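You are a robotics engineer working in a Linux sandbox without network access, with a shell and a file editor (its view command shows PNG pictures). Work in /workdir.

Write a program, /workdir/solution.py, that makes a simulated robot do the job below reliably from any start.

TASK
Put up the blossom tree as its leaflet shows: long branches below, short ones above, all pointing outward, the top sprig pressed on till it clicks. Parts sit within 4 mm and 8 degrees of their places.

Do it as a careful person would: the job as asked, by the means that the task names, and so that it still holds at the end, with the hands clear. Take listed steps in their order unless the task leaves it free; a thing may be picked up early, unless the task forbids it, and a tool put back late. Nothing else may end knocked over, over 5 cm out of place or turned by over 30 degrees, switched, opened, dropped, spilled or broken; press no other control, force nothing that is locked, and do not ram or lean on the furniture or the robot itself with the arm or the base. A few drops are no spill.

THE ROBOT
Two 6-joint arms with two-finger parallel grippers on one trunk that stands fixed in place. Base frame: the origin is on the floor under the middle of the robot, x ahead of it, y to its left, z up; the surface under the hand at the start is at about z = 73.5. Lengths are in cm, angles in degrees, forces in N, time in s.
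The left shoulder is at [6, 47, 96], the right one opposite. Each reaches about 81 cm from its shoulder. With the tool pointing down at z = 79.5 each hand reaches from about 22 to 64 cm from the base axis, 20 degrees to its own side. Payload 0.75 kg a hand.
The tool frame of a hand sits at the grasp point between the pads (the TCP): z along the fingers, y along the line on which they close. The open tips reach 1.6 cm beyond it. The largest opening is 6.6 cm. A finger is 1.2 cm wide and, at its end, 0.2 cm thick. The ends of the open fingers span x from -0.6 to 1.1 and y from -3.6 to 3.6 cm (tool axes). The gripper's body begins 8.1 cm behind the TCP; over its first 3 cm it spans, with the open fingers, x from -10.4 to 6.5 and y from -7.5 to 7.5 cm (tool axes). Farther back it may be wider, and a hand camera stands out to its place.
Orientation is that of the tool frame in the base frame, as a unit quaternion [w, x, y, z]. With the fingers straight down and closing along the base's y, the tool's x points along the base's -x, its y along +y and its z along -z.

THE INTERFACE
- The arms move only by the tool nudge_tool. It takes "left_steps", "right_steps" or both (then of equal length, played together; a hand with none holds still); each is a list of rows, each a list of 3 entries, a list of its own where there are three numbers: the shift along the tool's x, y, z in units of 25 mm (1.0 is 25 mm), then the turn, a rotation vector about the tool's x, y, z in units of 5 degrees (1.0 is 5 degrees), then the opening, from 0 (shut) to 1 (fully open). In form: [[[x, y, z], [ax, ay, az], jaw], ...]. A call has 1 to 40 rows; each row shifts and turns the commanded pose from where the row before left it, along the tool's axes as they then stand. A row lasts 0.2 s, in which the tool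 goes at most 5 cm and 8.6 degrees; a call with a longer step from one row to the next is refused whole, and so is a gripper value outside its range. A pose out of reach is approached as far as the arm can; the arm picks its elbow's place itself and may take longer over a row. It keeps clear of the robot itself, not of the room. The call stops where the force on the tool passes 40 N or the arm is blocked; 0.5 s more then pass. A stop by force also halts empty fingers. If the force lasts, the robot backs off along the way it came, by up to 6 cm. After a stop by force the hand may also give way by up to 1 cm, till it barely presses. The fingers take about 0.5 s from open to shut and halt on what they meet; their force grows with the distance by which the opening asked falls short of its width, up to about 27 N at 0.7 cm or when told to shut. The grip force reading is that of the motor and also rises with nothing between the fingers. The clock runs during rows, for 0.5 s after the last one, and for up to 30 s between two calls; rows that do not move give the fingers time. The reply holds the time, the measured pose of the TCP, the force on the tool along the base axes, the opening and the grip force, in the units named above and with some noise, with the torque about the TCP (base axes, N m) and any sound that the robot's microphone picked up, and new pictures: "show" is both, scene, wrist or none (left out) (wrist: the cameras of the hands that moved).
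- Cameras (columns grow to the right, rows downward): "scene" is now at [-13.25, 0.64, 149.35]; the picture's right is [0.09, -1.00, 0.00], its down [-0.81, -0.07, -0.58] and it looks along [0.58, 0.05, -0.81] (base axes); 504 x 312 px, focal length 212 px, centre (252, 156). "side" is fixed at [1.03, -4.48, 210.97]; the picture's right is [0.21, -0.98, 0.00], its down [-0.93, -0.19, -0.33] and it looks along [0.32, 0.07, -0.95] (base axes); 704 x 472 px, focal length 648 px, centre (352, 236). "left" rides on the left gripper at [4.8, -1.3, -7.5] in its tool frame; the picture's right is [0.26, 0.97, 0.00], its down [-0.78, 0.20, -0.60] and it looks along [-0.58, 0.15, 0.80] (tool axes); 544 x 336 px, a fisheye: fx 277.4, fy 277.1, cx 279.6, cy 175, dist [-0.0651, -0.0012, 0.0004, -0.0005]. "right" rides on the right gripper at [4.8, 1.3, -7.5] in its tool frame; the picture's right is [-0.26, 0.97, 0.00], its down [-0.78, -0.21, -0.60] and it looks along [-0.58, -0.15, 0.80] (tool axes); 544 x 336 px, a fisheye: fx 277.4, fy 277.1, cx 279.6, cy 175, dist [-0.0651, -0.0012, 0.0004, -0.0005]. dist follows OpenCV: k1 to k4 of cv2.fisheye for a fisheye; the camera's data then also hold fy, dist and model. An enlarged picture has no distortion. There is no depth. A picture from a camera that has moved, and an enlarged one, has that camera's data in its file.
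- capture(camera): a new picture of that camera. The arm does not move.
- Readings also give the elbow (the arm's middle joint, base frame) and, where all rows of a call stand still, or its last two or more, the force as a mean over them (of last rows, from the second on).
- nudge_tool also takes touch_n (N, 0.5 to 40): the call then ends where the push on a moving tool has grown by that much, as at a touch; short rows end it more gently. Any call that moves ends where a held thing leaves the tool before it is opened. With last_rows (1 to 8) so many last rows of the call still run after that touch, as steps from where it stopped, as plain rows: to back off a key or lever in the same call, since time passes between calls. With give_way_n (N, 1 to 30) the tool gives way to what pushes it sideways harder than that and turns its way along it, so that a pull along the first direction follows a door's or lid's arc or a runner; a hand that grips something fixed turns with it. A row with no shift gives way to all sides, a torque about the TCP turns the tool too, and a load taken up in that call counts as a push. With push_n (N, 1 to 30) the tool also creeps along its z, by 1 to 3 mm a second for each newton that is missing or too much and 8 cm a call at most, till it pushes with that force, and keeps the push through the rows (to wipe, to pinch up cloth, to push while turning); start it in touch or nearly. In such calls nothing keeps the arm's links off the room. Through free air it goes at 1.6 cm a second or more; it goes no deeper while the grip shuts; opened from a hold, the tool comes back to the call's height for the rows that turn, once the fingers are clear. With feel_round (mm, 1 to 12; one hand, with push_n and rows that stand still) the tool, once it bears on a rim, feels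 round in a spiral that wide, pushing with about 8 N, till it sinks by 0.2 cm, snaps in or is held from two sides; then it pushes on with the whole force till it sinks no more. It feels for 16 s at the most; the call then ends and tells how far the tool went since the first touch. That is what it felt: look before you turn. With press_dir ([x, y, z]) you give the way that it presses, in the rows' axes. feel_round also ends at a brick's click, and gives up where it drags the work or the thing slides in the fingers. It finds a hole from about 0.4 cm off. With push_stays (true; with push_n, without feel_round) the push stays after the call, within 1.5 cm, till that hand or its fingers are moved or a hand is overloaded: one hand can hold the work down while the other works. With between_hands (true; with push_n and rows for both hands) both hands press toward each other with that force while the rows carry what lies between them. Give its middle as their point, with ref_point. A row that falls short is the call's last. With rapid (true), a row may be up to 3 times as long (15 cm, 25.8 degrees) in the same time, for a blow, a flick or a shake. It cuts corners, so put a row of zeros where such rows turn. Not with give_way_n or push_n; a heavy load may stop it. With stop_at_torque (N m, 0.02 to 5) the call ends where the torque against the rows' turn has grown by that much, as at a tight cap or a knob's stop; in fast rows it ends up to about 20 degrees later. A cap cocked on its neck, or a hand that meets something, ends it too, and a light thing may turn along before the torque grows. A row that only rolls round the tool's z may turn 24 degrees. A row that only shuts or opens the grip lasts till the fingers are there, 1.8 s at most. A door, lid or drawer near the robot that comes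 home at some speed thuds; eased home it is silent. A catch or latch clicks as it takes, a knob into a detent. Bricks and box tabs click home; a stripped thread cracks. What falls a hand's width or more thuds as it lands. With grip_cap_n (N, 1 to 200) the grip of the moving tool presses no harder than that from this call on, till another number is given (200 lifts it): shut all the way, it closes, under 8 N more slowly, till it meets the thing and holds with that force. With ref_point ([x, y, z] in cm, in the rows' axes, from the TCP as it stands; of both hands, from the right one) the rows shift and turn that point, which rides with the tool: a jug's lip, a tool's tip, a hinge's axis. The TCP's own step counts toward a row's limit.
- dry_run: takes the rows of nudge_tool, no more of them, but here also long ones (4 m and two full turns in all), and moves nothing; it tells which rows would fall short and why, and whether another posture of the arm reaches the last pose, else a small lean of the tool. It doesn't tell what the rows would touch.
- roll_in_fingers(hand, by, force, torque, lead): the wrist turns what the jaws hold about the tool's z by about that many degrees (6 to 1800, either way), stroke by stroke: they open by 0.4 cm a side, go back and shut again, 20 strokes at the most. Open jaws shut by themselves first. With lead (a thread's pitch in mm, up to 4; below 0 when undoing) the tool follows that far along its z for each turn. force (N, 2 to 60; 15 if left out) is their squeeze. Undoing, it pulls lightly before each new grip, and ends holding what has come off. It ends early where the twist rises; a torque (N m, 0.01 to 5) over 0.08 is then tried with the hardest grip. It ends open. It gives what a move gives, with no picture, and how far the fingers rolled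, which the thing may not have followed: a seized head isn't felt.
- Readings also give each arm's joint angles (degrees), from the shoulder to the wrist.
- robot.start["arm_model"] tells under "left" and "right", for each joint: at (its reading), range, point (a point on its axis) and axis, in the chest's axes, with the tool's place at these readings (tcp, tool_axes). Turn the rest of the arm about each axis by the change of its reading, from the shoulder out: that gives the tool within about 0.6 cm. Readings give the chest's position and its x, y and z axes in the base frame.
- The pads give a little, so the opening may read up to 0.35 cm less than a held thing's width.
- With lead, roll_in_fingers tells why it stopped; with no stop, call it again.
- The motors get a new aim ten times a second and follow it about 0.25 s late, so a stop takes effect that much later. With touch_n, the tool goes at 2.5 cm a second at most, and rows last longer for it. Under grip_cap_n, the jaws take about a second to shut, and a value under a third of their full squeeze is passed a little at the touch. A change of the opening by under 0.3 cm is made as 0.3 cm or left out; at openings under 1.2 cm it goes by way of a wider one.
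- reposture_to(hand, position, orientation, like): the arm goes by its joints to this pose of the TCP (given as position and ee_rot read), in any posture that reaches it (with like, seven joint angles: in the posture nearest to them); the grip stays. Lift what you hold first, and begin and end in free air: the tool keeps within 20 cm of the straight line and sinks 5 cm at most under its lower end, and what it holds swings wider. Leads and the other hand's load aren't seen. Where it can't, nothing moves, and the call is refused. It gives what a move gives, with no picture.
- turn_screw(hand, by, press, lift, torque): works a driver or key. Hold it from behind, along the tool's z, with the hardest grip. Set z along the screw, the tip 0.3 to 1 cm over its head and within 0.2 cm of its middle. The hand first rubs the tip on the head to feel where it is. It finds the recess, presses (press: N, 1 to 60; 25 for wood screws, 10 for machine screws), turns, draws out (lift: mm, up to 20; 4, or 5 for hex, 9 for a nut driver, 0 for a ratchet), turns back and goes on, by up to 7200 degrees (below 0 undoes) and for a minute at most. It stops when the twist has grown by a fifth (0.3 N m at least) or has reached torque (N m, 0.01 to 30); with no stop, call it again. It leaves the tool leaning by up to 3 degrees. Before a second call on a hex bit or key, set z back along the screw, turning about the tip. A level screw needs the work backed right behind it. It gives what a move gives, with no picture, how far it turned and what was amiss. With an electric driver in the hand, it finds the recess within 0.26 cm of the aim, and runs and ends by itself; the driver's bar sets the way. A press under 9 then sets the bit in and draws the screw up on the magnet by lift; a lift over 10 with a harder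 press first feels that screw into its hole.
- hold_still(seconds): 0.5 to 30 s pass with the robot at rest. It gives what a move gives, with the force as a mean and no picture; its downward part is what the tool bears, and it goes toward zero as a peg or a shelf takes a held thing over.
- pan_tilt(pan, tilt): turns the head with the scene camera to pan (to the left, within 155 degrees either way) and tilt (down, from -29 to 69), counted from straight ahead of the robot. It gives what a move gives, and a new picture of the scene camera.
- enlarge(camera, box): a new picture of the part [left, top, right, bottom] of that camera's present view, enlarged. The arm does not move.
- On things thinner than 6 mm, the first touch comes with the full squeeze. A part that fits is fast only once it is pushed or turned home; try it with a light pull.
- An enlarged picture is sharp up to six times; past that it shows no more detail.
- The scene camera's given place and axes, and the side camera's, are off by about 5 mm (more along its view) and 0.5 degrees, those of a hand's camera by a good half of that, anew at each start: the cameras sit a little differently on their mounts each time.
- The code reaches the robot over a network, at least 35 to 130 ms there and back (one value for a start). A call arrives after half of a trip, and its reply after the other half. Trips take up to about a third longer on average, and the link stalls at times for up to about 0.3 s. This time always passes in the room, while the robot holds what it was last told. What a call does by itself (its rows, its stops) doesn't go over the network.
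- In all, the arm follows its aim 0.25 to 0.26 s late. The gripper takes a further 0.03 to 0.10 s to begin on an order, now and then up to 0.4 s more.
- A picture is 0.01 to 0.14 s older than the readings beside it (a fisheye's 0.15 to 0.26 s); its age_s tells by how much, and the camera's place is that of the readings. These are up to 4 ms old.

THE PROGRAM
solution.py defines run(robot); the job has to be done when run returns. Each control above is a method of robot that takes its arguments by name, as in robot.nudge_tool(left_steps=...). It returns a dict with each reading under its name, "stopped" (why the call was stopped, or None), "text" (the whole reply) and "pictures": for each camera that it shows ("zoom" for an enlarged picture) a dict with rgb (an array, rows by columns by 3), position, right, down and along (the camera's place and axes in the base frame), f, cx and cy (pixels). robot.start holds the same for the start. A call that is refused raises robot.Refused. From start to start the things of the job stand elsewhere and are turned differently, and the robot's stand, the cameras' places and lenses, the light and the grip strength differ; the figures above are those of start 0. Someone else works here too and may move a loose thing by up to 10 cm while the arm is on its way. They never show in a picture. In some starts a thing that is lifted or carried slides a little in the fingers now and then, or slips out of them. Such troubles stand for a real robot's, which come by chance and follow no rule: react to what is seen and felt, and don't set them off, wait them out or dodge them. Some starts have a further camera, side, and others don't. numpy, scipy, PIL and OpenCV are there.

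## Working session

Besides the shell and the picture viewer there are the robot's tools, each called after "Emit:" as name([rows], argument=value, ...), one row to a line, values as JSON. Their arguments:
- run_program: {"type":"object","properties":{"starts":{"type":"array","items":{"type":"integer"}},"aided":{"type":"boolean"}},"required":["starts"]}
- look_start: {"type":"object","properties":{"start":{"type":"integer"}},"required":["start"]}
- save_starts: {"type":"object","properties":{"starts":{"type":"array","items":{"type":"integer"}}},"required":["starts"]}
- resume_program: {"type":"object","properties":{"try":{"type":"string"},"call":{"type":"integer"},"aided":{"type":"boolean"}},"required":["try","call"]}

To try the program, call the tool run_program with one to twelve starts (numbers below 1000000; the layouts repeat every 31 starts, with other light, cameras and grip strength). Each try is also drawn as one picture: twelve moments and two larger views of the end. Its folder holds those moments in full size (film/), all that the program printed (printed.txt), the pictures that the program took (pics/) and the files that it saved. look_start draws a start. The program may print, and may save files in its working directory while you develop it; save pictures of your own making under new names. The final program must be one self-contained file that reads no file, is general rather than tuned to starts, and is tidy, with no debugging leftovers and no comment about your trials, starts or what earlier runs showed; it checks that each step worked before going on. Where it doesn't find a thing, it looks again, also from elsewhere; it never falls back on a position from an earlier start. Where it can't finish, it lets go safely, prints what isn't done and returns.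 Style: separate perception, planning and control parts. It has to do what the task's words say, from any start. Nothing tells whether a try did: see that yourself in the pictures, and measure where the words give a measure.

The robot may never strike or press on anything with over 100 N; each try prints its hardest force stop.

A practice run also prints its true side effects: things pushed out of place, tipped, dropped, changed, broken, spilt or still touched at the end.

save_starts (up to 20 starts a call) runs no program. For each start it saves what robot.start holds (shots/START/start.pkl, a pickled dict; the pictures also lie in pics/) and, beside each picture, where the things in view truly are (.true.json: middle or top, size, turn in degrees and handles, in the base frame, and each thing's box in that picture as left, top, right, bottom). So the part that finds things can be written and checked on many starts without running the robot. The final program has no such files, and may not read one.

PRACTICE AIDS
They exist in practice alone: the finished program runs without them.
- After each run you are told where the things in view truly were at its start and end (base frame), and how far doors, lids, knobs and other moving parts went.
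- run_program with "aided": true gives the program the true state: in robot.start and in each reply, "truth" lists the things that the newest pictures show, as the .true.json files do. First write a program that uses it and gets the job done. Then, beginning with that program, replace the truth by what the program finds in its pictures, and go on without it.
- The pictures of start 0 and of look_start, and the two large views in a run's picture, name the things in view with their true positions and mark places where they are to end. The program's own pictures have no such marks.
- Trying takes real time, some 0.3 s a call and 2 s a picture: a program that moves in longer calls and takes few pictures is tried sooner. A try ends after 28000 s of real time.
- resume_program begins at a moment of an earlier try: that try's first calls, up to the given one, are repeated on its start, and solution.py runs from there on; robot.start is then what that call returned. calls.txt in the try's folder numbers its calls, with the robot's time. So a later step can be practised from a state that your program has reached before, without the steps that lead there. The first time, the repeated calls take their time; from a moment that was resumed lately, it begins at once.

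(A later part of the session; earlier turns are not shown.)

```bash
cd /workdir; ls; wc -l src/*.py dev/*.py; ls runs | tail -12
```

```text
dev
pics
runs
shots
solution.py
src
start0
   116 src/a_math.py
    68 src/b_arm.py
   120 src/c_shapes.py
   130 src/d_models.py
    78 src/e_kit.py
   253 src/f_vision.py
   212 src/g_world.py
   121 src/h_motion.py
    66 src/i_grasps.py
   262 src/j_eyes.py
   129 src/k_control.py
   146 src/l_plan.py
   214 src/m_skills.py
    21 dev/balls.py
   119 dev/base.py
    41 dev/cal1.py
    41 dev/cal2.py
    25 dev/cal3.py
    26 dev/cal4.py
    18 dev/carve.py
    39 dev/carve2.py
    18 dev/colfit.py
    62 dev/collect1.py
    30 dev/colours.py
    14 dev/data.py
    77 dev/e_kit_param.py
     5 dev/ed.py
    48 dev/exp1.py
    31 dev/feas.py
    10 dev/layouts.py
    12 dev/mont.py
    37 dev/p1.py
     9 dev/p2.py
    38 dev/pfit.py
    14 dev/pfit2.py
   101 dev/probe.py
    23 dev/s1.py
    47 dev/s2.py
    40 dev/s3.py
    31 dev/s4.py
    27 dev/s5.py
    55 dev/s6.py
    10 dev/s7.py
    27 dev/s8.py
   230 dev/shape0.py
    29 dev/vis.py
  3270 total
009_start16
009_start17
009_start19
009_start4
009_start7
010_start11
010_start12
011_start11
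011_start12
012_start11
012_start18
012_start6
```

```bash
cd /workdir; cat src/a_math.py src/b_arm.py src/c_shapes.py
```

```text
import numpy as np
import cv2
from scipy import ndimage
from scipy.spatial.transform import Rotation

UP = np.array([0.0, 0.0, 1.0])
RANDOM = np.random.default_rng(0)


def unit(v):
    v = np.asarray(v, float)
    return v / np.maximum(np.linalg.norm(v, axis=-1, keepdims=True), 1e-12)


def norm(v):
    return float(np.linalg.norm(v))


def pose(R=None, p=None):
    T = np.eye(4)
    if R is not None:
        T[:3, :3] = R
    if p is not None:
        T[:3, 3] = p
    return T


def shift(x=0.0, y=0.0, z=0.0):
    return pose(p=[x, y, z])


def rot(v):
    return Rotation.from_rotvec(v).as_matrix()


def rotvec(R):
    return Rotation.from_matrix(R).as_rotvec()


def spin(axis, angle):
    """Rotation matrix, or a stack of them, about a coordinate axis; radians."""
    angle = np.asarray(angle, float)
    i, j = (axis + 1) % 3, (axis + 2) % 3
    R = np.zeros(angle.shape + (3, 3))
    R[..., axis, axis] = 1
    R[..., i, i] = R[..., j, j] = np.cos(angle)
    R[..., j, i] = np.sin(angle)
    R[..., i, j] = -R[..., j, i]
    return R


def turn(axis, degrees):
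    return pose(spin(axis, np.radians(degrees)))


def upright(rows):
    """A stack of poses from rows of x, y, z and yaw in degrees."""
    rows = np.asarray(rows, float)
    T = np.tile(np.eye(4), (len(rows), 1, 1))
    T[:, :3, :3], T[:, :3, 3] = spin(2, np.radians(rows[:, 3])), rows[:, :3]
    return T


def inv(T):
    R = np.swapaxes(T[..., :3, :3], -1, -2)
    out = np.zeros_like(T)
    out[..., :3, :3] = R
    out[..., :3, 3] = -(R @ T[..., :3, 3:])[..., 0]
    out[..., 3, 3] = 1
    return out


def apply(T, X):
    """Points X carried by the pose T, or by each of a stack of poses."""
    X = np.asarray(X, float)
    if T.ndim == 2:
        return X @ T[:3, :3].T + T[:3, 3]
    return X @ np.swapaxes(T[..., :3, :3], -1, -2) + T[..., None, :3, 3]


def frame(p, z, x_hint):
    z = unit(z)
    x = unit(np.asarray(x_hint, float) - z * np.dot(x_hint, z))
    return pose(np.c_[x, np.cross(z, x), z], p)


def apart(A, B, at=(0, 0, 0)):
    """Distance (cm) at a point of the frames, and angle (degrees), between two poses."""
    return norm(apply(A, at) - apply(B, at)), np.degrees(norm(rotvec(A[:3, :3].T @ B[:3, :3])))


def blend(A, B, t):
    return pose(A[:3, :3] @ rot(t * rotvec(A[:3, :3].T @ B[:3, :3])), A[:3, 3] + t * (B[:3, 3] - A[:3, 3]))


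def moved(T, step, about):
    """T shifted by step[:3] and turned by the rotation vector step[3:] about a point."""
    R = rot(step[3:])
    return pose(R @ T[:3, :3], R @ (T[:3, 3] - about) + about + step[:3])


def wrap(angle):
    return (angle + np.pi) % (2 * np.pi) - np.pi


def yaw_of(T):
    return np.degrees(np.arctan2(T[1, 0], T[0, 0]))


def tilt_of(T):
    return np.degrees(np.arccos(np.clip(T[2, 2], -1, 1)))


def spread(cm, degrees):
    """Six sizes: for the shifts along, and the turns about, the three axes."""
    return np.r_[np.broadcast_to(cm, 3), np.radians(np.broadcast_to(degrees, 3))]
from a_math import *

HANDS = ("left", "right")
OTHER = {"left": "right", "right": "left"}
SIDE = {"left": 1.0, "right": -1.0}
SHOULDER = {hand: np.array([6.0, 47.0 * SIDE[hand], 96.0]) for hand in HANDS}
UPPER_ARM, FOREARM, WRIST_TO_TCP, KINK = np.hypot(30, 5.96), 30.0, 19.97, np.arctan2(5.96, 30)
JOINT_LOW = np.radians([-171, -100, 24, -170, -100, -170])
JOINT_HIGH = np.radians([171, 68, 165, 170, 121, 170])
FULL_OPENING = 6.6


def chain(hand, q):
    """Tool pose, joint axes and points on them, for one or many sets of joint angles."""
    q, s = np.asarray(q, float), -SIDE[hand]
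    A = spin(2, s * q[..., 0])
    B = A @ spin(1, q[..., 1] + q[..., 2])
    C = B @ spin(2, s * q[..., 3])
    R = C @ spin(1, q[..., 4]) @ spin(2, s * q[..., 5])
    elbow = SHOULDER[hand] + UPPER_ARM * (A @ spin(1, q[..., 1] + KINK))[..., 2]
    wrist = elbow + FOREARM * B[..., 2]
    T = np.zeros(q.shape[:-1] + (4, 4))
    T[..., :3, :3], T[..., :3, 3], T[..., 3, 3] = R, wrist + WRIST_TO_TCP * R[..., 2], 1
    shoulder = np.broadcast_to(SHOULDER[hand], elbow.shape)
    axes = np.stack([s * A[..., 2], A[..., 1], A[..., 1], s * B[..., 2], C[..., 1], s * R[..., 2]], -2)
    return T, axes, np.stack([shoulder, shoulder, elbow, wrist, wrist, wrist], -2)


def forward(hand, q):
    return chain(hand, q)[0]


def jacobian(hand, q, point):
    """Shift of a point that rides on the tool, and turn of the tool, for each joint."""
    _, axes, points = chain(hand, q)
    return np.c_[np.cross(axes, point - points), axes].T


def inverse(hand, T):
    """Both wrist postures (axis -2) for one or many tool poses; out of reach, the elbow is straight."""
    s = -SIDE[hand]
    w = T[..., :3, 3] - WRIST_TO_TCP * T[..., :3, 2] - SHOULDER[hand]
    heading = np.arctan2(w[..., 1], w[..., 0])
    bend = np.arccos(np.clip(((w * w).sum(-1) - UPPER_ARM ** 2 - FOREARM ** 2) / (2 * UPPER_ARM * FOREARM), -1, 1))
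    lean = (np.arctan2(np.hypot(w[..., 0], w[..., 1]), w[..., 2])
            - np.arctan2(FOREARM * np.sin(bend), UPPER_ARM + FOREARM * np.cos(bend)))
    M = np.swapaxes(spin(2, heading) @ spin(1, lean + bend), -1, -2) @ T[..., :3, :3]
    q = np.stack([s * heading, lean - KINK, bend + KINK, s * np.arctan2(M[..., 1, 2], M[..., 0, 2]),
                  np.arccos(np.clip(M[..., 2, 2], -1, 1)), s * np.arctan2(M[..., 2, 1], -M[..., 2, 0])], -1)
    return np.stack([q, wrap(q * [1, 1, 1, 1, -1, 1] + [0, 0, 0, np.pi, 0, np.pi])], -2)


def nearest_posture(hand, T, like):
    """The joint angles for tool poses T that lie nearest to the angles `like`."""
    like = np.asarray(like)[..., None, :]
    both = like + wrap(inverse(hand, T) - like)
    cost = np.abs(both - like).sum(-1)
    return np.where((cost[..., 0] <= cost[..., 1])[..., None], both[..., 0, :], both[..., 1, :])


def in_range(q):
    return ((q > JOINT_LOW) & (q < JOINT_HIGH)).all(-1)


def camera_mount(hand):
    """Where a hand's camera nominally sits in the tool frame."""
    s = SIDE[hand]
    return frame([4.8, -1.28 * s, -7.48], [-0.5776, 0.153 * s, 0.8018], [0.2566 * s, 0.9665, 0])
from functools import cached_property, lru_cache
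from b_arm import *


def block(centre, half, radius=0.0, stuff=None, R=None):
    """A box of that half size whose edges are rounded."""
    return pose(R, centre), np.maximum(np.array(half, float) - radius, 0), radius, stuff


def rod(a, b, radius, stuff=None):
    a, b = np.array(a, float), np.array(b, float)
    return frame((a + b) / 2, b - a, [0.3, 0.8, 0.5]), np.array([0, 0, norm(b - a) / 2]), radius, stuff


def ball(centre, radius, stuff=None):
    return pose(p=centre), np.zeros(3), radius, stuff


class Shape:
    """A rough body, made of rounded boxes, for clearances and lines of sight."""

    def __init__(self, pieces):
        self.pieces = pieces
        frames = np.array([piece[0] for piece in pieces])
        half = np.array([piece[1] for piece in pieces])
        radius = np.array([piece[2] for piece in pieces])
        self.local = np.swapaxes(inv(frames)[:, :3], 0, 1).astype(np.float32)
        self.half, self.radius = half.T[..., None].astype(np.float32), radius[:, None].astype(np.float32)
        reach = (np.abs(frames[:, :3, :3]) @ half[..., None])[..., 0] + radius[:, None]
        self.low, self.high = (frames[:, :3, 3] - reach).min(0), (frames[:, :3, 3] + reach).max(0)
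        self.middle = (self.low + self.high) / 2

    def distances(self, X):
        """Signed distance from each piece (rows) to each point (columns)."""
        d = np.abs(self.local[..., :3] @ X.T.astype(np.float32) + self.local[..., 3:]) - self.half
        inside = np.minimum(d.max(0), 0)
        return np.sqrt(np.square(np.maximum(d, 0, out=d), out=d).sum(0)) + inside - self.radius

    def distance(self, X):
        return np.concatenate([self.distances(X[i:i + 4000]).min(0) for i in range(0, max(len(X), 1), 4000)])

    @cached_property
    def balls(self):
        """Balls (x, y, z, radius) that fill the shape."""
        out = []
        for T, half, radius, _ in self.pieces:
            core, size = half - half.min(), radius + half.min()
            steps = [np.linspace(-h, h, 1 + int(np.ceil(2 * h / max(1.3 * size, 0.4)))) for h in core]
            out += [[*apply(T, p), size] for p in grid(*steps)]
            if half.min() > 0.2:
                out += [[*apply(T, p), radius] for p in grid(*np.c_[-half, half])]
        return np.array(out)


def grid(*axes):
    return np.stack(np.meshgrid(*axes, indexing="ij"), -1).reshape(-1, len(axes))


def carry(T, balls):
    """Balls carried by a pose, or by each of a stack of poses."""
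    X = apply(T, balls[:, :3])
    return np.concatenate([X, np.broadcast_to(balls[:, 3:], X.shape[:-1] + (1,))], -1)


def clearance(things, balls, enough=3.0):
    """Least gap, up to `enough`, between the things (shape, pose) and each set of balls (last but one axis)."""
    flat = np.ascontiguousarray(balls.reshape(-1, 4).T, dtype=np.float32)
    gap = np.full(flat.shape[1], enough, np.float32)
    for shape, T in things:
        middle = apply(T, shape.middle).astype(np.float32)
        reach = (np.abs(T[:3, :3]) @ (shape.high - shape.middle) + enough).astype(np.float32)
        near = np.flatnonzero(np.abs(flat[2] - middle[2]) - flat[3] < reach[2])
        for axis in (1, 0):
            near = near[np.abs(flat[axis, near] - middle[axis]) - flat[3, near] < reach[axis]]
        if len(near):
            gap[near] = np.minimum(gap[near], shape.distance(apply(inv(T), flat[:3, near].T)) - flat[3, near])
    return gap.reshape(balls.shape[:-1]).min(-1)


def in_sight(things, eyes, X, skip=1.3):
    """Whether nothing stands between each eye and each point; the last `skip` cm before a point don't count."""
    ray = eyes[..., None, :] - X
    length = np.linalg.norm(ray, axis=-1, keepdims=True)
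    along = np.minimum(skip + np.cumsum(np.linspace(0, 1.5, 32))[:, None], length[..., None, :] - 1.6)
    points = X[..., None, :] + (ray / length)[..., None, :] * along
    return clearance(things, np.concatenate([points, np.zeros_like(along)], -1), 0.1) > 0.05


@lru_cache(maxsize=None)
def gripper_shape(millimetres):
    """A hand in its tool frame, with the fingers that far apart."""
    pieces = [block([-0.1, 0, -8.4], [2.9, 7.6, 1.3], 0.8), block([-0.8, 0, -11.3], [3.0, 2.4, 2.0], 1.0),
              block([-8.0, 0, -11.3], [3.0, 2.7, 2.5], 1.2), block([-4.0, 0, -13.0], [3.0, 2.0, 1.5], 1.4),
              rod([0, 0, -15.5], [0, 0, -20], 3.8), rod([5.0, -1.4, -8.1], [5.0, 1.4, -8.1], 1.4), rod([4.6, 0, -9.3], [2.0, 0, -11.0], 1.6)]
    for side in (-1, 1):
        for z in (1.5, 1.2, 0.85, 0.4, -0.15, -0.85, -1.7, -2.7, -3.9):
            back = 1.6 - z
            radius = 0.1 + back / 6.3
            y, x = side * (millimetres / 20 + radius + 0.05 * max(-z, 0)), 0.6 + 0.35 * back - radius
            pieces.append(rod([-x, y, z], [x, y, z], radius))
        pieces.append(block([0, side * (millimetres / 20 + 1.3), -6.0], [2.0, 1.3, 1.3], 1.1))
    return Shape(pieces)


def gripper(opening):
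    return gripper_shape(int(round(10 * opening)))


def arm_balls(hand, q):
    """Balls along the upper arm and the forearm."""
    points = chain(hand, q)[2]
    shoulder, elbow, wrist = (points[..., i:i + 1, :] for i in (0, 2, 3))
    X = np.concatenate([shoulder + (elbow - shoulder) * np.linspace(0.4, 1, 4)[:, None],
                        elbow + (wrist - elbow) * np.linspace(0.15, 0.9, 7)[:, None]], -2)
    return np.concatenate([X, np.broadcast_to(np.r_[[6.5] * 4, [4.0] * 7][:, None], X.shape[:-1] + (1,))], -1)


def arm_shape(hand, q):
    _, _, points = chain(hand, q)
    return Shape([rod(0.6 * points[0] + 0.4 * points[2], points[2], 6.5), rod(points[2], points[3], 4.0)])
```

```bash
cd /workdir; cat src/d_models.py src/e_kit.py
```

```text
from c_shapes import *

PAINTS = ("bark", "peg", "bloom", "socket", "moss", "glaze", "holder", "board", "table", "finger", "paper", "hole")
KIT_PAINTS = 6


def square(half, z, corner=0.0):
    """A ring of points round a square, with rounded corners if wanted."""
    return np.array([[sx * (half - corner) + corner * np.cos(a), sy * (half - corner) + corner * np.sin(a), z]
                     for k, (sx, sy) in enumerate([(1, 1), (-1, 1), (-1, -1), (1, -1)])
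                     for a in np.radians(90 * k + np.array([0, 30, 60, 90] if corner else [0]))])


def circle(radius, z, count=16):
    a = np.arange(count) * 2 * np.pi / count
    return np.c_[radius * np.cos(a), radius * np.sin(a), np.full(count, z)]


class Solid:
    """An exact convex body, lofted through rings of points: its planes, and its edges with the planes beside them."""

    def __init__(self, rings, paint, creases=True, traced=True, joined=(), at=np.eye(4)):
        rings = np.array([apply(at, ring) for ring in rings])
        m, n = rings.shape[:2]
        points, sides, planes = rings.reshape(-1, 3), {}, []
        faces = [[i * n + j, i * n + (j + 1) % n, i * n + n + (j + 1) % n, i * n + n + j] for i in range(m - 1) for j in range(n)]
        for face in faces + [list(range(n)), list(range(m * n - n, m * n))]:
            P = points[face]
            normal = unit(np.cross(P - P.mean(0), np.roll(P, -1, 0) - P.mean(0)).sum(0))
            normal *= np.sign(normal @ (P.mean(0) - points.mean(0)))
            for a, b in zip(face, face[1:] + face[:1]):
                sides.setdefault((min(a, b), max(a, b)), []).append(len(planes))
            planes.append(np.r_[normal, -normal @ P.mean(0)])
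        sides = {(a, b): faces for (a, b), faces in sides.items() if a // n != b // n or a // n not in joined}
        self.planes, self.paint = np.array(planes), PAINTS.index(paint)
        self.ends, self.beside = points[np.array(list(sides))], self.planes[np.array(list(sides.values()))]
        self.creased = ((self.beside[:, 0, :3] * self.beside[:, 1, :3]).sum(1) < 0.5) & creases
        self.traced, self.sunk, self.outward = traced, False, self.beside[..., :3].sum(1)


class Hollow(Solid):
    """A square mouth in a top face: its lower edge shows where the wall faces the eye, else its upper edge."""

    def __init__(self, upper, lower, depth, paint, at):
        super().__init__([square(lower, -depth), square(upper, 0)], paint, at=at)
        walls, top, height = -self.planes[:4], self.planes[-1], apply(inv(at), self.ends)[..., 2]
        upper_edges, lower_edges = (height > -1e-6).all(1), (height < -1e-6).all(1)
        self.ends = np.r_[self.ends[upper_edges], self.ends[lower_edges]]
        wall = walls[np.abs(self.ends.mean(1) @ walls[:, :3].T + walls[:, 3]).argmin(1)]
        self.beside = np.stack([wall, np.r_[[top] * 4, wall[4:]]], 1)
        self.creased, self.sunk, self.planes = np.arange(8) >= 4, True, self.planes[:0]
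        self.outward = self.ends.mean(1) - np.repeat(self.ends.reshape(2, 8, 3).mean(1), 4, 0)


def limb(path, radii, paint="bark", **options):
    """Round solids along a bent line."""
    path = np.array(path, float)
    along = unit(np.diff(path, axis=0))
    along = unit(np.r_[along[:1], along[:-1] + along[1:], along[-1:]])
    rings = [apply(frame(p, z, [0.3, 0.9, 0.01]), circle(r, 0)) for p, z, r in zip(path, along, radii)]
    return [Solid(rings[i:i + 2], paint, creases=False, joined=(0, 1), **options) for i in range(len(path) - 1)]


def sphere_points(count):
    k = np.arange(count) + 0.5
    z, a = 1 - 2 * k / count, k * np.pi * (3 - 5 ** 0.5)
    return np.c_[np.sqrt(1 - z * z) * np.cos(a), np.sqrt(1 - z * z) * np.sin(a), z]


class Model:
    """A thing of the kit: exact solids for tracing edges, and a rough painted shape for all else."""
    SIDES = sphere_points(160)

    def __init__(self, name, solids, pieces, mark=None, cell=0.3):
        self.name, self.shape, self.mark, self.cell = name, Shape(pieces), mark, cell
        traced = [s for s in solids if s.traced]
        self.ends, self.beside, self.creased, self.outward = (np.concatenate([getattr(s, key) for s in traced])
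                                                              for key in ("ends", "beside", "creased", "outward"))
        self.paint, self.sunk = (np.concatenate([[getattr(s, key)] * len(s.ends) for s in traced]) for key in ("paint", "sunk"))
        planes = [s.planes for s in solids if len(s.planes)]
        self.planes, self.first = np.concatenate(planes), np.cumsum([0] + [len(p) for p in planes[:-1]])
        if mark:
            balls = Shape([piece for piece in pieces if piece[3] == mark]).balls
            self.heart = np.average(balls[:, :3], 0, balls[:, 3] ** 2)

    def outline(self, eye, spacing):
        """Points on the edges that an eye sees: place, direction, outward side (zero on a crease) and paint."""
        front = self.beside @ np.r_[eye, 1] > 0
        rim = front[:, 0] != front[:, 1]
        edges = np.flatnonzero(rim | (front.all(1) & self.creased))
        lengths = np.linalg.norm(self.ends[edges, 1] - self.ends[edges, 0], axis=1)
        marks = np.arange(spacing / 2, lengths.sum(), spacing)
        k = np.searchsorted(np.cumsum(lengths), marks)
        edges, t = edges[k], (np.cumsum(lengths)[k] - marks) / lengths[k]
        along = self.ends[edges, 1] - self.ends[edges, 0]
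        X = self.ends[edges, 0] + along * t[:, None]
        rate = (X - eye).astype(np.float32) @ self.planes[:, :3].T.astype(np.float32)
        cut = -(self.planes @ np.r_[eye, 1]).astype(np.float32) / np.where(rate == 0, 1e-9, rate)
        enter = np.maximum.reduceat(np.where(rate < 0, cut, 0), self.first, 1)
        leave = np.minimum.reduceat(np.where(rate >= 0, cut, 9), self.first, 1)
        slack = np.where(self.sunk[edges], 0.9, 0.03) / np.linalg.norm(X - eye, axis=1)
        seen = ~((enter < leave - 1e-4) & (enter < 1 - slack[:, None])).any(1)
        outward = np.where(self.sunk[edges, None], self.outward[edges], self.outward[edges] * rim[edges, None])
        return X[seen], unit(along[seen]), outward[seen], self.paint[edges[seen]]

    @cached_property
    def looks(self):
        """For each side that it may be seen from: points, and their colour layers and weights, on it and just beside it."""
        shape, cell, random = self.shape, self.cell, np.random.default_rng(1)
        X = grid(*[np.arange(a - cell, b + cell, cell * 0.6) for a, b in zip(shape.low, shape.high)])
        X = X[np.abs(shape.distance(X) + 0.3 * cell) < 0.42 * cell]
        paints = np.array([PAINTS.index(piece[3]) for piece in shape.pieces])[shape.distances(X).argmin(0)]
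        count, out = 130, []
        for side in self.SIDES:
            F = frame(shape.middle, side, [0.6, 0.7, 0.1])
            Y = apply(inv(F), X)
            corner = Y[:, :2].min(0) - 3 * cell
            spot = np.round((Y[:, :2] - corner) / cell).astype(int)
            nearest, order = np.full(spot.max(0) + 4, -1), np.argsort(Y[:, 2])
            nearest[tuple(spot[order].T)] = order
            depth, source = ndimage.distance_transform_edt(nearest < 0, return_indices=True)
            cells = np.argwhere((depth == 0) | ((depth > 1.2) & (depth < 2.3)))
            owner, beside = nearest[tuple(source[:, cells[:, 0], cells[:, 1]])], depth[tuple(cells.T)] > 0
            weight = np.where(paints[owner] == PAINTS.index("bloom"), 0.45, np.where(paints[owner] == PAINTS.index("peg"), 2.0, 1.0))
            layer = paints[owner] + KIT_PAINTS * beside
            order = np.argsort(layer, kind="stable")
            picked = order[np.searchsorted(np.cumsum(weight[order]), (np.arange(count) + random.random(count)) * weight.sum() / count)]
            points = apply(F, np.c_[corner + cells * cell, Y[owner, 2]][picked])
            out.append((points, layer[picked], weight.sum() * cell ** 2 / count))
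        return tuple(np.array(column, np.float32) for column in zip(*out))
from d_models import *

TABLE_TOP, BOARD_TOP, BOARD_HALF = 73.5, 74.4, (31.0, 27.5)
TRUNK_PEG, BRANCH_PEG, TRUNK_TOP, PIN_TOP = 2.87, 2.0, 15.5, 16.7
MOSS_TOP = 4.97
SOCKETS = [turn(2, angle) @ shift(radius, 0, top) for angle, radius, top in
           [(45, 5, 8.3), (135, 5, 7.5), (225, 5, 8.5), (315, 5, 7.7), (0, 2.9, 12.7), (110, 2.9, 13.5), (-110, 2.9, 13.1)]]
HOLDERS = ([(-25.6 + 9.2 * k, 14.5, 1.52, 2.2) for k in range(4)] + [(-24.7 + 8.5 * k, -15.5, 1.52, 2.2) for k in range(3)]
           + [(-23.55, 0, 2.27, 2.9)])
STANDS = upright([(x, y, height, yaw) for x, y, _, height in HOLDERS[:-1] for yaw in (0, 90, 180, 270)])
BLOSSOMS = {
    "long": [(5.7, 0.4, 4.3, 1.0), (5.7, 0.0, 3.6, 1.2), (6.3, 0.8, 5.5, 1.1), (6.4, 0.5, 2.9, 1.1), (6.5, 0.1, 3.9, 1.7), (7.3, -1.3, 4.6, 1.2),
             (7.4, 1.2, 4.0, 1.3), (7.9, 2.2, 4.5, 0.8), (8.4, -0.2, 4.1, 1.2), (8.4, -2.1, 5.7, 0.8), (8.5, 1.2, 3.5, 0.6), (10.3, -0.5, 4.1, 0.8)],
    "short": [(3.6, -1.0, 3.5, 0.8), (3.7, 0.3, 4.5, 1.2), (3.9, 0.7, 5.6, 1.0), (4.2, -0.3, 3.5, 1.1), (4.4, 0.7, 3.5, 1.0), (4.8, -1.5, 4.2, 0.8),
              (5.3, -1.4, 3.8, 0.6), (6.1, 1.1, 3.6, 0.6)],
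    "sprig": [(-1.6, 0.0, 5.2, 1.0), (-0.4, -0.3, 5.8, 0.8), (0.1, -0.4, 6.6, 0.7), (0.1, 0.5, 6.5, 0.6), (0.1, 0.2, 4.8, 1.1), (1.9, -0.1, 5.3, 0.9)]}


def blossoms(name):
    return [ball(b[:3], b[3], "bloom") for b in BLOSSOMS[name]]


def pot_model():
    solids = [Solid([square(5.85, 0), square(5.85, 5.39)], "glaze"), Hollow(5.4, 5.399, 5.39 - MOSS_TOP, "moss", shift(z=5.39)),
              Hollow(0.945, 0.82, 0.14, "hole", shift(z=MOSS_TOP))]
    pieces = [block([0, 0, 2.2], [5.85, 5.85, 2.2], 0.1, "glaze"), block([0, 0, MOSS_TOP - 0.5], [5.4, 5.4, 0.5], 0.1, "moss")]
    pieces += [block(spin(2, a) @ [5.6, 0, 4.7], [0.25, 5.85, 0.7], 0.1, "glaze", spin(2, a)) for a in np.arange(4) * np.pi / 2]
    return Model("pot", solids, pieces, "moss", 0.5)


def trunk_model():
    solids = [Solid([square(0.595, 0), square(0.8, 0.42), square(0.8, TRUNK_PEG)], "peg"),
              Solid([circle(2.3, TRUNK_PEG, 20), circle(2.18, 3.07, 20)], "bark", joined=(1,)),
              Solid([circle(2.1, 3.1), circle(1.5, 4.7)], "bark", traced=False), Solid([circle(1.5, 4.7), circle(1.17, 12)], "bark", traced=False),
              Solid([circle(1.17, 12, 20), circle(1.045, TRUNK_TOP, 20)], "bark", joined=(0,)),
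              Solid([circle(0.4, TRUNK_TOP), circle(0.4, 16.38), circle(0.285, PIN_TOP)], "peg", creases=False)]
    pieces = [block([0, 0, 1.45], [0.8, 0.8, 1.45], 0.15, "peg"), rod([0, 0, 4.4], [0, 0, 7], 1.5, "bark"), rod([0, 0, 7], [0, 0, 11], 1.3, "bark"),
              rod([0, 0, 11], [0, 0, 14.4], 1.1, "bark"), rod([0, 0, 15.5], [0, 0, 16.3], 0.4, "peg")]
    pieces += [block([0, 0, 14.9], [0.85, 0.85, 0.6], 0.45, "bark", spin(2, a)) for a in (0, np.pi / 4)]
    pieces += [rod([0, 0, 3.5], end, 0.55, "bark") for end in circle(1.8, 3.4, 8)]
    for T in SOCKETS:
        root, elbow = np.r_[1.2 * unit(T[:2, 3]), T[2, 3] - 4.0], apply(T, [-0.2, 0, -2.8])
        solids += [Solid([square(0.728, -2.1), square(0.728, 0)], "socket", at=T), Hollow(0.533, 0.415, 0.12, "hole", T),
                   Solid([square(0.728, -2.5), square(0.728, -2.11)], "bark", traced=False, at=T)] + limb([root, elbow], [0.65, 0.55], traced=False)
        pieces += [block(apply(T, [0, 0, -1.1]), [0.73, 0.73, 1.1], 0.1, "socket", T[:3, :3]), rod(root, elbow, 0.62, "bark")]
    return Model("trunk", solids, pieces, "socket", 0.4)


def branch_model(name, bend, end):
    path = [[0.2, 0, 1.61], [bend, 0, 1.81], [end, 0, 2.6]]
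    bevel = [(0, 0.295), (0.04, 0.155), (0.155, 0.04), (0.31, 0)]
    rings = bevel + [(2.2 - z, inset) for z, inset in bevel[::-1]]
    solids = [Solid([square(0.28, -BRANCH_PEG), square(0.402, 0.25 - BRANCH_PEG), square(0.402, 0)], "peg"),
              Solid([square(0.7 - inset, z, 0.311 - inset) for z, inset in rings], "bark", creases=False)] + limb(path, [0.536, 0.49, 0.39])
    pieces = [block([0, 0, -0.95], [0.4, 0.4, 1.05], 0.2, "peg"), block([0, 0, 1.1], [0.7, 0.7, 1.1], 0.3, "bark"),
              rod(path[0], path[1], 0.52, "bark"), rod(path[1], path[2], 0.45, "bark")]
    return Model(name, solids, pieces + blossoms(name), "bloom")


def sprig_model():
    solids = [Solid([circle(1.047, 0, 24), circle(1.047, 2.2, 24), circle(0.42, 3.0, 24)], "bark")]
    pieces = [rod([0, 0, 1.05], [0, 0, 1.8], 1.05, "bark"), rod([0, 0, 2.6], [0, 0, 3.6], 0.4, "bark")]
    pieces += [rod(end * [-1, -1, 1], end, 0.4, "bark") for end in circle(0.65, 0.4, 8)[:4]]
    return Model("sprig", solids, pieces + blossoms("sprig"), "bloom")


def board_model():
    solids = [Solid([square(1, z) * [*BOARD_HALF, 1] for z in (TABLE_TOP - BOARD_TOP, 0)], "board", creases=False)]
    solids += [Solid([square(half, 0), square(half, height)], "holder", at=shift(x, y)) for x, y, half, height in HOLDERS]
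    return Model("board", solids, [block([0, 0, -2], [*BOARD_HALF, 2], 0, "board")])


POT, TRUNK, SPRIG, BOARD = pot_model(), trunk_model(), sprig_model(), board_model()
LONG, SHORT = branch_model("long", 2.6, 5.0), branch_model("short", 1.48, 2.75)
BLOCKS = Shape([block([x, y, height / 2], [half, half, height / 2]) for x, y, half, height in HOLDERS])
LEAFLET = Shape([block([14.6, 0, 13], [1.2, 22, 14.5], 0.5, R=spin(1, np.radians(15))), block([24, 0, 13], [7, 22, 14], 0.5)])
PLACES = [(LONG, T) for T in SOCKETS[:4]] + [(SHORT, T) for T in SOCKETS[4:]] + [(SPRIG, shift(z=TRUNK_TOP))]
TRUNK_SEAT = shift(z=2.27)
```

```bash
cd /workdir; cat src/f_vision.py
```

```text
from e_kit import *

# For each paint, with the board at BOARD_TINT: mean and spread of lightness ln(G), warmth ln(R/B) and hue ln(RB/GG),
# then the slopes of warmth on lightness, of hue on lightness and of hue on warmth.
BOARD_TINT = np.array([0.23, -0.37, 4.75])
COLOURS = {
    "bark": (4.08, 0.74, -0.07, 0.27, 0.07, 0.03, -0.14, -0.0, -0.16),
    "peg": (4.49, 0.2, -0.04, 0.24, 0.07, 0.024, -0.19, -0.0, -0.09),
    "bloom": (4.44, 1.72, -1.16, 0.41, 0.19, 0.182, 0.03, -0.15, -0.71),
    "socket": (4.47, 0.42, -0.98, 0.42, 0.15, 0.151, -0.13, 0.04, -0.07),
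    "moss": (4.52, 0.55, -0.87, 0.23, 0.12, 0.124, 0.02, -0.05, -0.16),
    "glaze": (4.09, -0.27, 0.24, 0.24, 0.21, 0.045, 0.08, -0.1, -0.15),
    "holder": (4.38, 0.76, -0.14, 0.36, 0.08, 0.034, -0.21, 0.01, -0.23),
    "board": (4.75, 0.6, -0.14, 0.21, 0.05, 0.022, -0.07, -0.03, -0.11),
    "table": (4.03, 0.81, 0.1, 0.23, 0.14, 0.032, -0.39, -0.01, -0.17),
    "finger": (3.52, 0.28, -0.01, 0.37, 0.15, 0.054, -0.18, -0.04, -0.15),
    "paper": (5.19, 0.17, -0.05, 0.22, 0.06, 0.023, -0.1, -0.0, -0.22),
    "hole": (2.3, 0.6, -0.1, 0.35, 0.5, 0.3, 0, 0, 0),
}
LOOK_ALIKES = {"bark": [("holder", 0.25), ("table", 0.15)], "socket": [("moss", 0.5)], "moss": [("socket", 0.5)], "glaze": [("peg", 0.5), ("paper", 0.5)],
               "peg": [("paper", 0.4)]}
CLOSE_ENOUGH, EDGE_SPACING = 0.045, 3.0


def sample(image, uv):
    uv = uv.astype(np.float32, copy=False)
    return cv2.remap(image, uv[..., 0], uv[..., 1], cv2.INTER_LINEAR, borderMode=cv2.BORDER_REPLICATE)


def tints(rgb):
    L = np.log(rgb.astype(np.float32) + 4)
    return np.stack([L[..., 0] - L[..., 1], L[..., 2] - L[..., 1], L[..., 1]], -1)


def board_tint(rgb):
    """The colour of the board in a picture, or None if it shows little of it."""
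    t = tints(cv2.blur(rgb, (5, 5))[::4, ::4]).reshape(-1, 3)
    hue = t[:, 0] + t[:, 1]
    board = (hue < -0.04) & (hue > -0.3) & (t[:, 0] > 0.04) & (t[:, 1] < -0.18) & (t[:, 2] > 4.1)
    return np.median(t[board], 0) if board.mean() > 0.2 else None


class View:
    """A pinhole picture, with the chance of each paint at each pixel."""

    def __init__(self, picture, camera, tint, distance, joints, openings):
        self.camera, self.joints, self.openings = camera, joints, openings
        self.f, self.centre = picture["f"], np.array([picture["cx"], picture["cy"]]) - 0.5
        self.given = frame(picture["position"], picture["along"], picture["right"])
        self.size, self.scale = np.array(picture["rgb"].shape[1::-1]), self.f / distance
        self.smooth = cv2.GaussianBlur(picture["rgb"].astype(np.float32), (0, 0), 0.8)
        self.shrink = min(0.75, 14 / self.scale)
        small = cv2.resize(self.smooth, None, fx=self.shrink, fy=self.shrink, interpolation=cv2.INTER_AREA)
        r, b, light = np.moveaxis(tints(small) - (tint - BOARD_TINT).astype(np.float32), -1, 0)
        features = light, np.minimum(r - b, 1.8), cv2.GaussianBlur(np.maximum(r + b, -1.3), (0, 0), 0.5)
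        chance = {}
        for paint, numbers in COLOURS.items():
            mean, sigma, slope = np.reshape(numbers, (3, 3)).astype(np.float32)
            light, warmth, hue = (x - m for x, m in zip(features, mean))
            miss = sum((x / s) ** 2 for x, s in zip((light, warmth - slope[0] * light, hue - slope[1] * light - slope[2] * warmth), sigma))
            chance[paint] = (1 + miss / 8) ** -5.5 / sigma.prod()
        total = sum(chance.values())
        self.chance = np.array([(chance[paint] + sum(share * chance[twin] for twin, share in LOOK_ALIKES.get(paint, ()))) / total for paint in PAINTS])
        self.uncover()

    def pixel(self, X):
        return self.centre + self.f * X[..., :2] / np.maximum(X[..., 2:], 1)

    def holds(self, uv, margin=3):
        return ((uv > margin) & (uv < self.size - 1 - margin)).all(-1)

    def layer(self, paint):
        return self.chance[PAINTS.index(paint)]

    def blurred(self, image, cm):
        return cv2.GaussianBlur(image, (0, 0), cm * self.scale * self.shrink)

    def read(self, stack, layer, uv):
        """Values from a stack of maps, each point from its own layer."""
        spot = np.clip((uv + 0.5) * np.float32(self.shrink) - 0.5, 0, np.array(stack.shape[:0:-1], np.float32) - 1)
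        spot[..., 1] += layer * stack.shape[1]
        return sample(stack.reshape(-1, stack.shape[2]), spot)

    def depth(self, things, camera, swell=0.0):
        """A rough map of the distance to the things (shape, pose)."""
        depth = np.full(self.chance.shape[1:], 999, np.float32)
        balls = np.concatenate([np.zeros((0, 4))] + [carry(inv(camera) @ T, shape.balls) for shape, T in things])
        balls = balls[balls[:, 2] > balls[:, 3] + 3]
        balls = balls[np.argsort(-balls[:, 2])]
        spots = np.round((self.pixel(balls[:, :3]) + 0.5) * self.shrink - 0.5).astype(int)
        for spot, (_, _, z, radius) in zip(spots.tolist(), balls):
            cv2.circle(depth, spot, int(max(radius + swell, 0) * self.f / z * self.shrink), z, -1)
        return depth

    def screen(self, things, camera):
        """A test of which points, in the camera's frame, lie behind or inside the things."""
        depth = self.depth(things, camera, -0.05)[None]

        def hides(Y):
            inside = clearance(things, np.c_[apply(camera, Y), np.zeros(len(Y))][:, None], 0.0) < -0.15
            return inside | (self.read(depth, 0, self.pixel(Y)[None])[0] < Y[:, 2] - 0.3)
        return hides

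    def uncover(self):
        self.covered, self.maps = np.zeros(self.chance.shape[1:], bool), {}

    def cover(self, things, camera, nearer_than=900, swell=0.25):
        """Take the pixels of things already known out of the search."""
        self.covered, self.maps = self.covered | (self.depth(things, camera, swell) < nearer_than), {}

    def evidence(self, blur):
        """Maps of how well each pixel suits a point of each paint of the kit, then a point beside that paint."""
        if blur not in self.maps:
            hidden = self.layer("finger") + 0.6 * self.layer("bloom") + 0.6 * self.layer("hole")
            stack = np.concatenate([np.minimum(2 * self.chance[:KIT_PAINTS] - 1 + hidden, 1), -self.chance[:KIT_PAINTS]])
            stack[PAINTS.index("peg")] += 0.7 * self.layer("holder")
            stack[:, self.covered] = 0
            for image in stack:
                image[...] = self.blurred(image, blur)
            stack[:, [0, -1]] = stack[:, :, [0, -1]] = 0
            self.maps[blur] = stack
        return self.maps[blur]

    def edges(self, model, T, reach, hides=None):
        """Seek the model's outline near where the pose T puts it: points, edge pixels, normals, found, and not hidden."""
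        X, along, outward, paint = model.outline(inv(T)[:3, 3], EDGE_SPACING / self.scale)
        Y = apply(T, X)
        uv = self.pixel(Y)
        keep = self.holds(uv, 5) & (Y[:, 2] > 3)
        if hides and keep.any():
            keep &= ~hides(Y)
        X, along, outward, paint, uv = X[keep], along[keep], outward[keep], paint[keep, None], uv[keep]
        if not len(X):
            return X, uv, uv, keep[:0], keep[:0]
        tangent = unit(self.pixel(apply(T, X + 0.01 * along)) - uv)
        normal = tangent[:, ::-1] * [-1, 1]
        out = np.sign(((self.pixel(apply(T, X + 0.01 * outward)) - uv) * normal).sum(1))
        normal *= np.where(out < 0, -1, 1)[:, None]
        reach = round(max(2, reach * self.scale))
        s = np.arange(-reach - 1, reach + 1.01, 0.5)
        spots = uv[:, None] + normal[:, None] * s[:, None]
        profile = sum(sample(self.smooth, spots + k * tangent[:, None]) for k in (-1.5, 0, 1.5)) / 3
        slope = (profile[:, 2:] - profile[:, :-2]) / (profile.mean((1, 2))[:, None, None] + 10)
        grey = slope.mean(2)
        strength = np.sqrt(grey ** 2 + 4 * ((slope - grey[..., None]) ** 2).sum(2))
        a, b, c, s, spots = strength[:, :-2], strength[:, 1:-1], strength[:, 2:], s[2:-2], spots[:, 2:-2]
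        beside = [spots + k * normal[:, None] * max(2.0, 0.1 * self.scale) for k in (-1, 1)]
        inner, outer = (self.read(self.chance, paint, at) for at in beside)
        suits = np.where(out[:, None] == 0, np.minimum(inner, outer), inner * (1 - 0.5 * outer))
        suits = np.where(paint == PAINTS.index("hole"), grey[:, 1:-1] > 0, suits)
        finger, bloom = (np.maximum(*(self.read(self.chance, PAINTS.index(name), at) for at in beside)) for name in ("finger", "bloom"))
        hidden = (finger > 0.5) & (inner < 0.5) | (bloom > 0.5)
        score = ((b > a) & (b >= c) & (b > 0.025) & ~hidden) * np.minimum(b, 0.15) * (0.15 + suits) * np.exp(-(s / reach) ** 2)
        i, k = np.arange(len(X)), score.argmax(1)
        offset = s[k] + 0.25 * np.clip((a - c)[i, k] / np.minimum((a - 2 * b + c)[i, k], -1e-9), -2, 2)
        return X, uv + normal * offset[:, None], normal, (score[i, k] > 0) & (suits[i, k] > 0.08), ~hidden[:, len(s) // 2]


def edge_terms(view, camera, T, model, marks, reach):
    """Normal equations for the thing's pose from the edge points found; and the lengths (cm) matched and open to view."""
    X, edge, normal, found, open_ = marks
    Y = apply(inv(camera) @ T, X)
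    miss = ((view.pixel(Y) - edge) * normal).sum(1) * Y[:, 2] / view.f
    slope = np.c_[normal, -(normal * Y[:, :2]).sum(1) / Y[:, 2]] @ camera[:3, :3].T
    J = np.c_[slope, np.cross((X - model.shape.middle) @ T[:3, :3].T, slope)]
    length, blur = EDGE_SPACING / view.scale, 1 / view.scale
    weight = found * length / (0.02 ** 2 + (0.3 * blur) ** 2) / (1 + (miss / max(0.4 * reach, 0.8 * blur)) ** 2) ** 2
    matched = found & open_ & (np.abs(miss) < max(CLOSE_ENOUGH, 0.8 * blur))
    return (J.T * weight) @ J, (J.T * weight) @ miss, length * np.array([matched.sum(), open_.sum()])


def snap(model, shots, T, screens, reaches=(0.45, 0.3, 0.2, 0.12, 0.08)):
    """Pull a pose onto the edges in the shots (view, camera pose); also gives the lengths matched and open to view."""
    tether, total = np.diag(spread(0.2, 5) ** -2), np.zeros(6)
    for reach in reaches:
        marks = [view.edges(model, inv(camera) @ T, reach, hides) for (view, camera), hides in zip(shots, screens)]
        for _ in range(2):
            H, g, lengths = map(sum, zip(*(edge_terms(view, camera, T, model, m, reach) for (view, camera), m in zip(shots, marks))))
            step = -np.linalg.solve(H + tether, g + tether @ total)
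            T, total = moved(T, step, apply(T, model.shape.middle)), total + step
    return T, lengths / len(shots)


def agreement(model, shots, T, blur, paint=None):
    """How well (cm2) the colours in the shots, or just one, suit the model at each pose of a stack."""
    points, layers, weights = model.looks
    total = np.zeros(len(T))
    for view, camera in shots:
        for first in range(0, len(T), 2000):
            M = (inv(camera) @ T[first:first + 2000]).astype(np.float32)
            toward = -(apply(M, [model.shape.middle]) @ M[:, :3, :3])[:, 0]
            side = (toward @ model.SIDES.T).argmax(1)
            X = points[side] @ np.swapaxes(M[:, :3, :3], 1, 2) + M[:, None, :3, 3]
            uv = view.centre.astype(np.float32) + np.float32(view.f) * X[..., :2] / np.maximum(X[..., 2:], 1)
            counted = True if paint is None else layers[side] == PAINTS.index(paint)
            total[first:first + 2000] += (view.read(view.evidence(blur), layers[side], uv) * counted).sum(1) * weights[side]
    return total / len(shots)


def jiggle(T, about, steps):
    """Each pose shifted and turned, about a point of the thing, by its row of steps."""
    out, pivot = T.copy(), apply(T, [about])[:, 0]
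    out[:, :3, :3] = rot(steps[:, 3:]) @ T[:, :3, :3]
    out[:, :3, 3] = pivot + steps[:, :3] - out[:, :3, :3] @ about
    return out


def distinct(model, T, score, count, gap):
    """The best poses that differ from each other."""
    order = np.argsort(-score)[:40 * count]
    marks = apply(T[order], model.shape.middle + 4 * np.eye(3) - 1).reshape(len(order), -1)
    kept, open_ = [], np.ones(len(order), bool)
    while open_.any() and len(kept) < count:
        kept.append(open_.argmax())
        open_ &= np.abs(marks - marks[kept[-1]]).max(1) > gap
    return order[kept]


def climb(model, shots, T, prior, stride=spread(0.5, 9), keep=24):
    """From a stack of guesses to the few poses, best first, that the colours and the prior like most."""
    score = agreement(model, shots, T, 0.4) + prior(T)
    for size, blur, count in ((1, 0.4, keep), (0.7, 0.4, keep), (0.5, 0.15, keep // 2), (0.3, 0.15, keep // 3), (0.2, 0.15, 5), (0.12, 0.15, 4)):
        T = T[distinct(model, T, score, count, 1.2)]
        for _ in range(2):
            steps = RANDOM.normal(size=(len(T), 40, 6)) * stride * size
            steps[:, 0] = 0
            tried = jiggle(np.repeat(T, 40, 0), model.shape.middle, steps.reshape(-1, 6))
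            scores = (agreement(model, shots, tried, blur) + prior(tried)).reshape(len(T), 40)
            T, score = tried.reshape(-1, 40, 4, 4)[np.arange(len(T)), scores.argmax(1)], scores.max(1)
    order = distinct(model, T, score, 4, 1.2)
    return T[order], score[order]


@lru_cache(maxsize=None)
def all_turns():
    """Orientations about 14 degrees apart."""
    poles = np.array([frame(np.zeros(3), z, [0.6, 0.7, 0.1]) for z in sphere_points(200)])
    return (poles[:, None] @ np.array([turn(2, a) for a in np.arange(0, 360, 15)])).reshape(-1, 4, 4)


def patches(shots, paint, X, size, count):
    """The points, among X, round which the shots show most of a paint."""
    share = np.ones(len(X))
    for view, camera in shots:
        uv = view.pixel(apply(inv(camera), X))
        dense = view.blurred(np.where(view.covered, np.float32(0.06), view.layer(paint) + 0.1 * view.layer("finger")), size)
        value = np.concatenate([view.read(dense[None], 0, part[None])[0] for part in np.array_split(uv, 1 + len(X) // 30000)])
        share *= np.where(view.holds(uv), value, 0.08)
    share, found = share ** (1 / len(shots)), []
    while len(found) < count and share.max() > 0.14:
        found.append(X[share.argmax()])
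        share[np.linalg.norm((X - found[-1]) * [1, 1, 0.6], axis=1) < 2.4 * size] = 0
    return found
```

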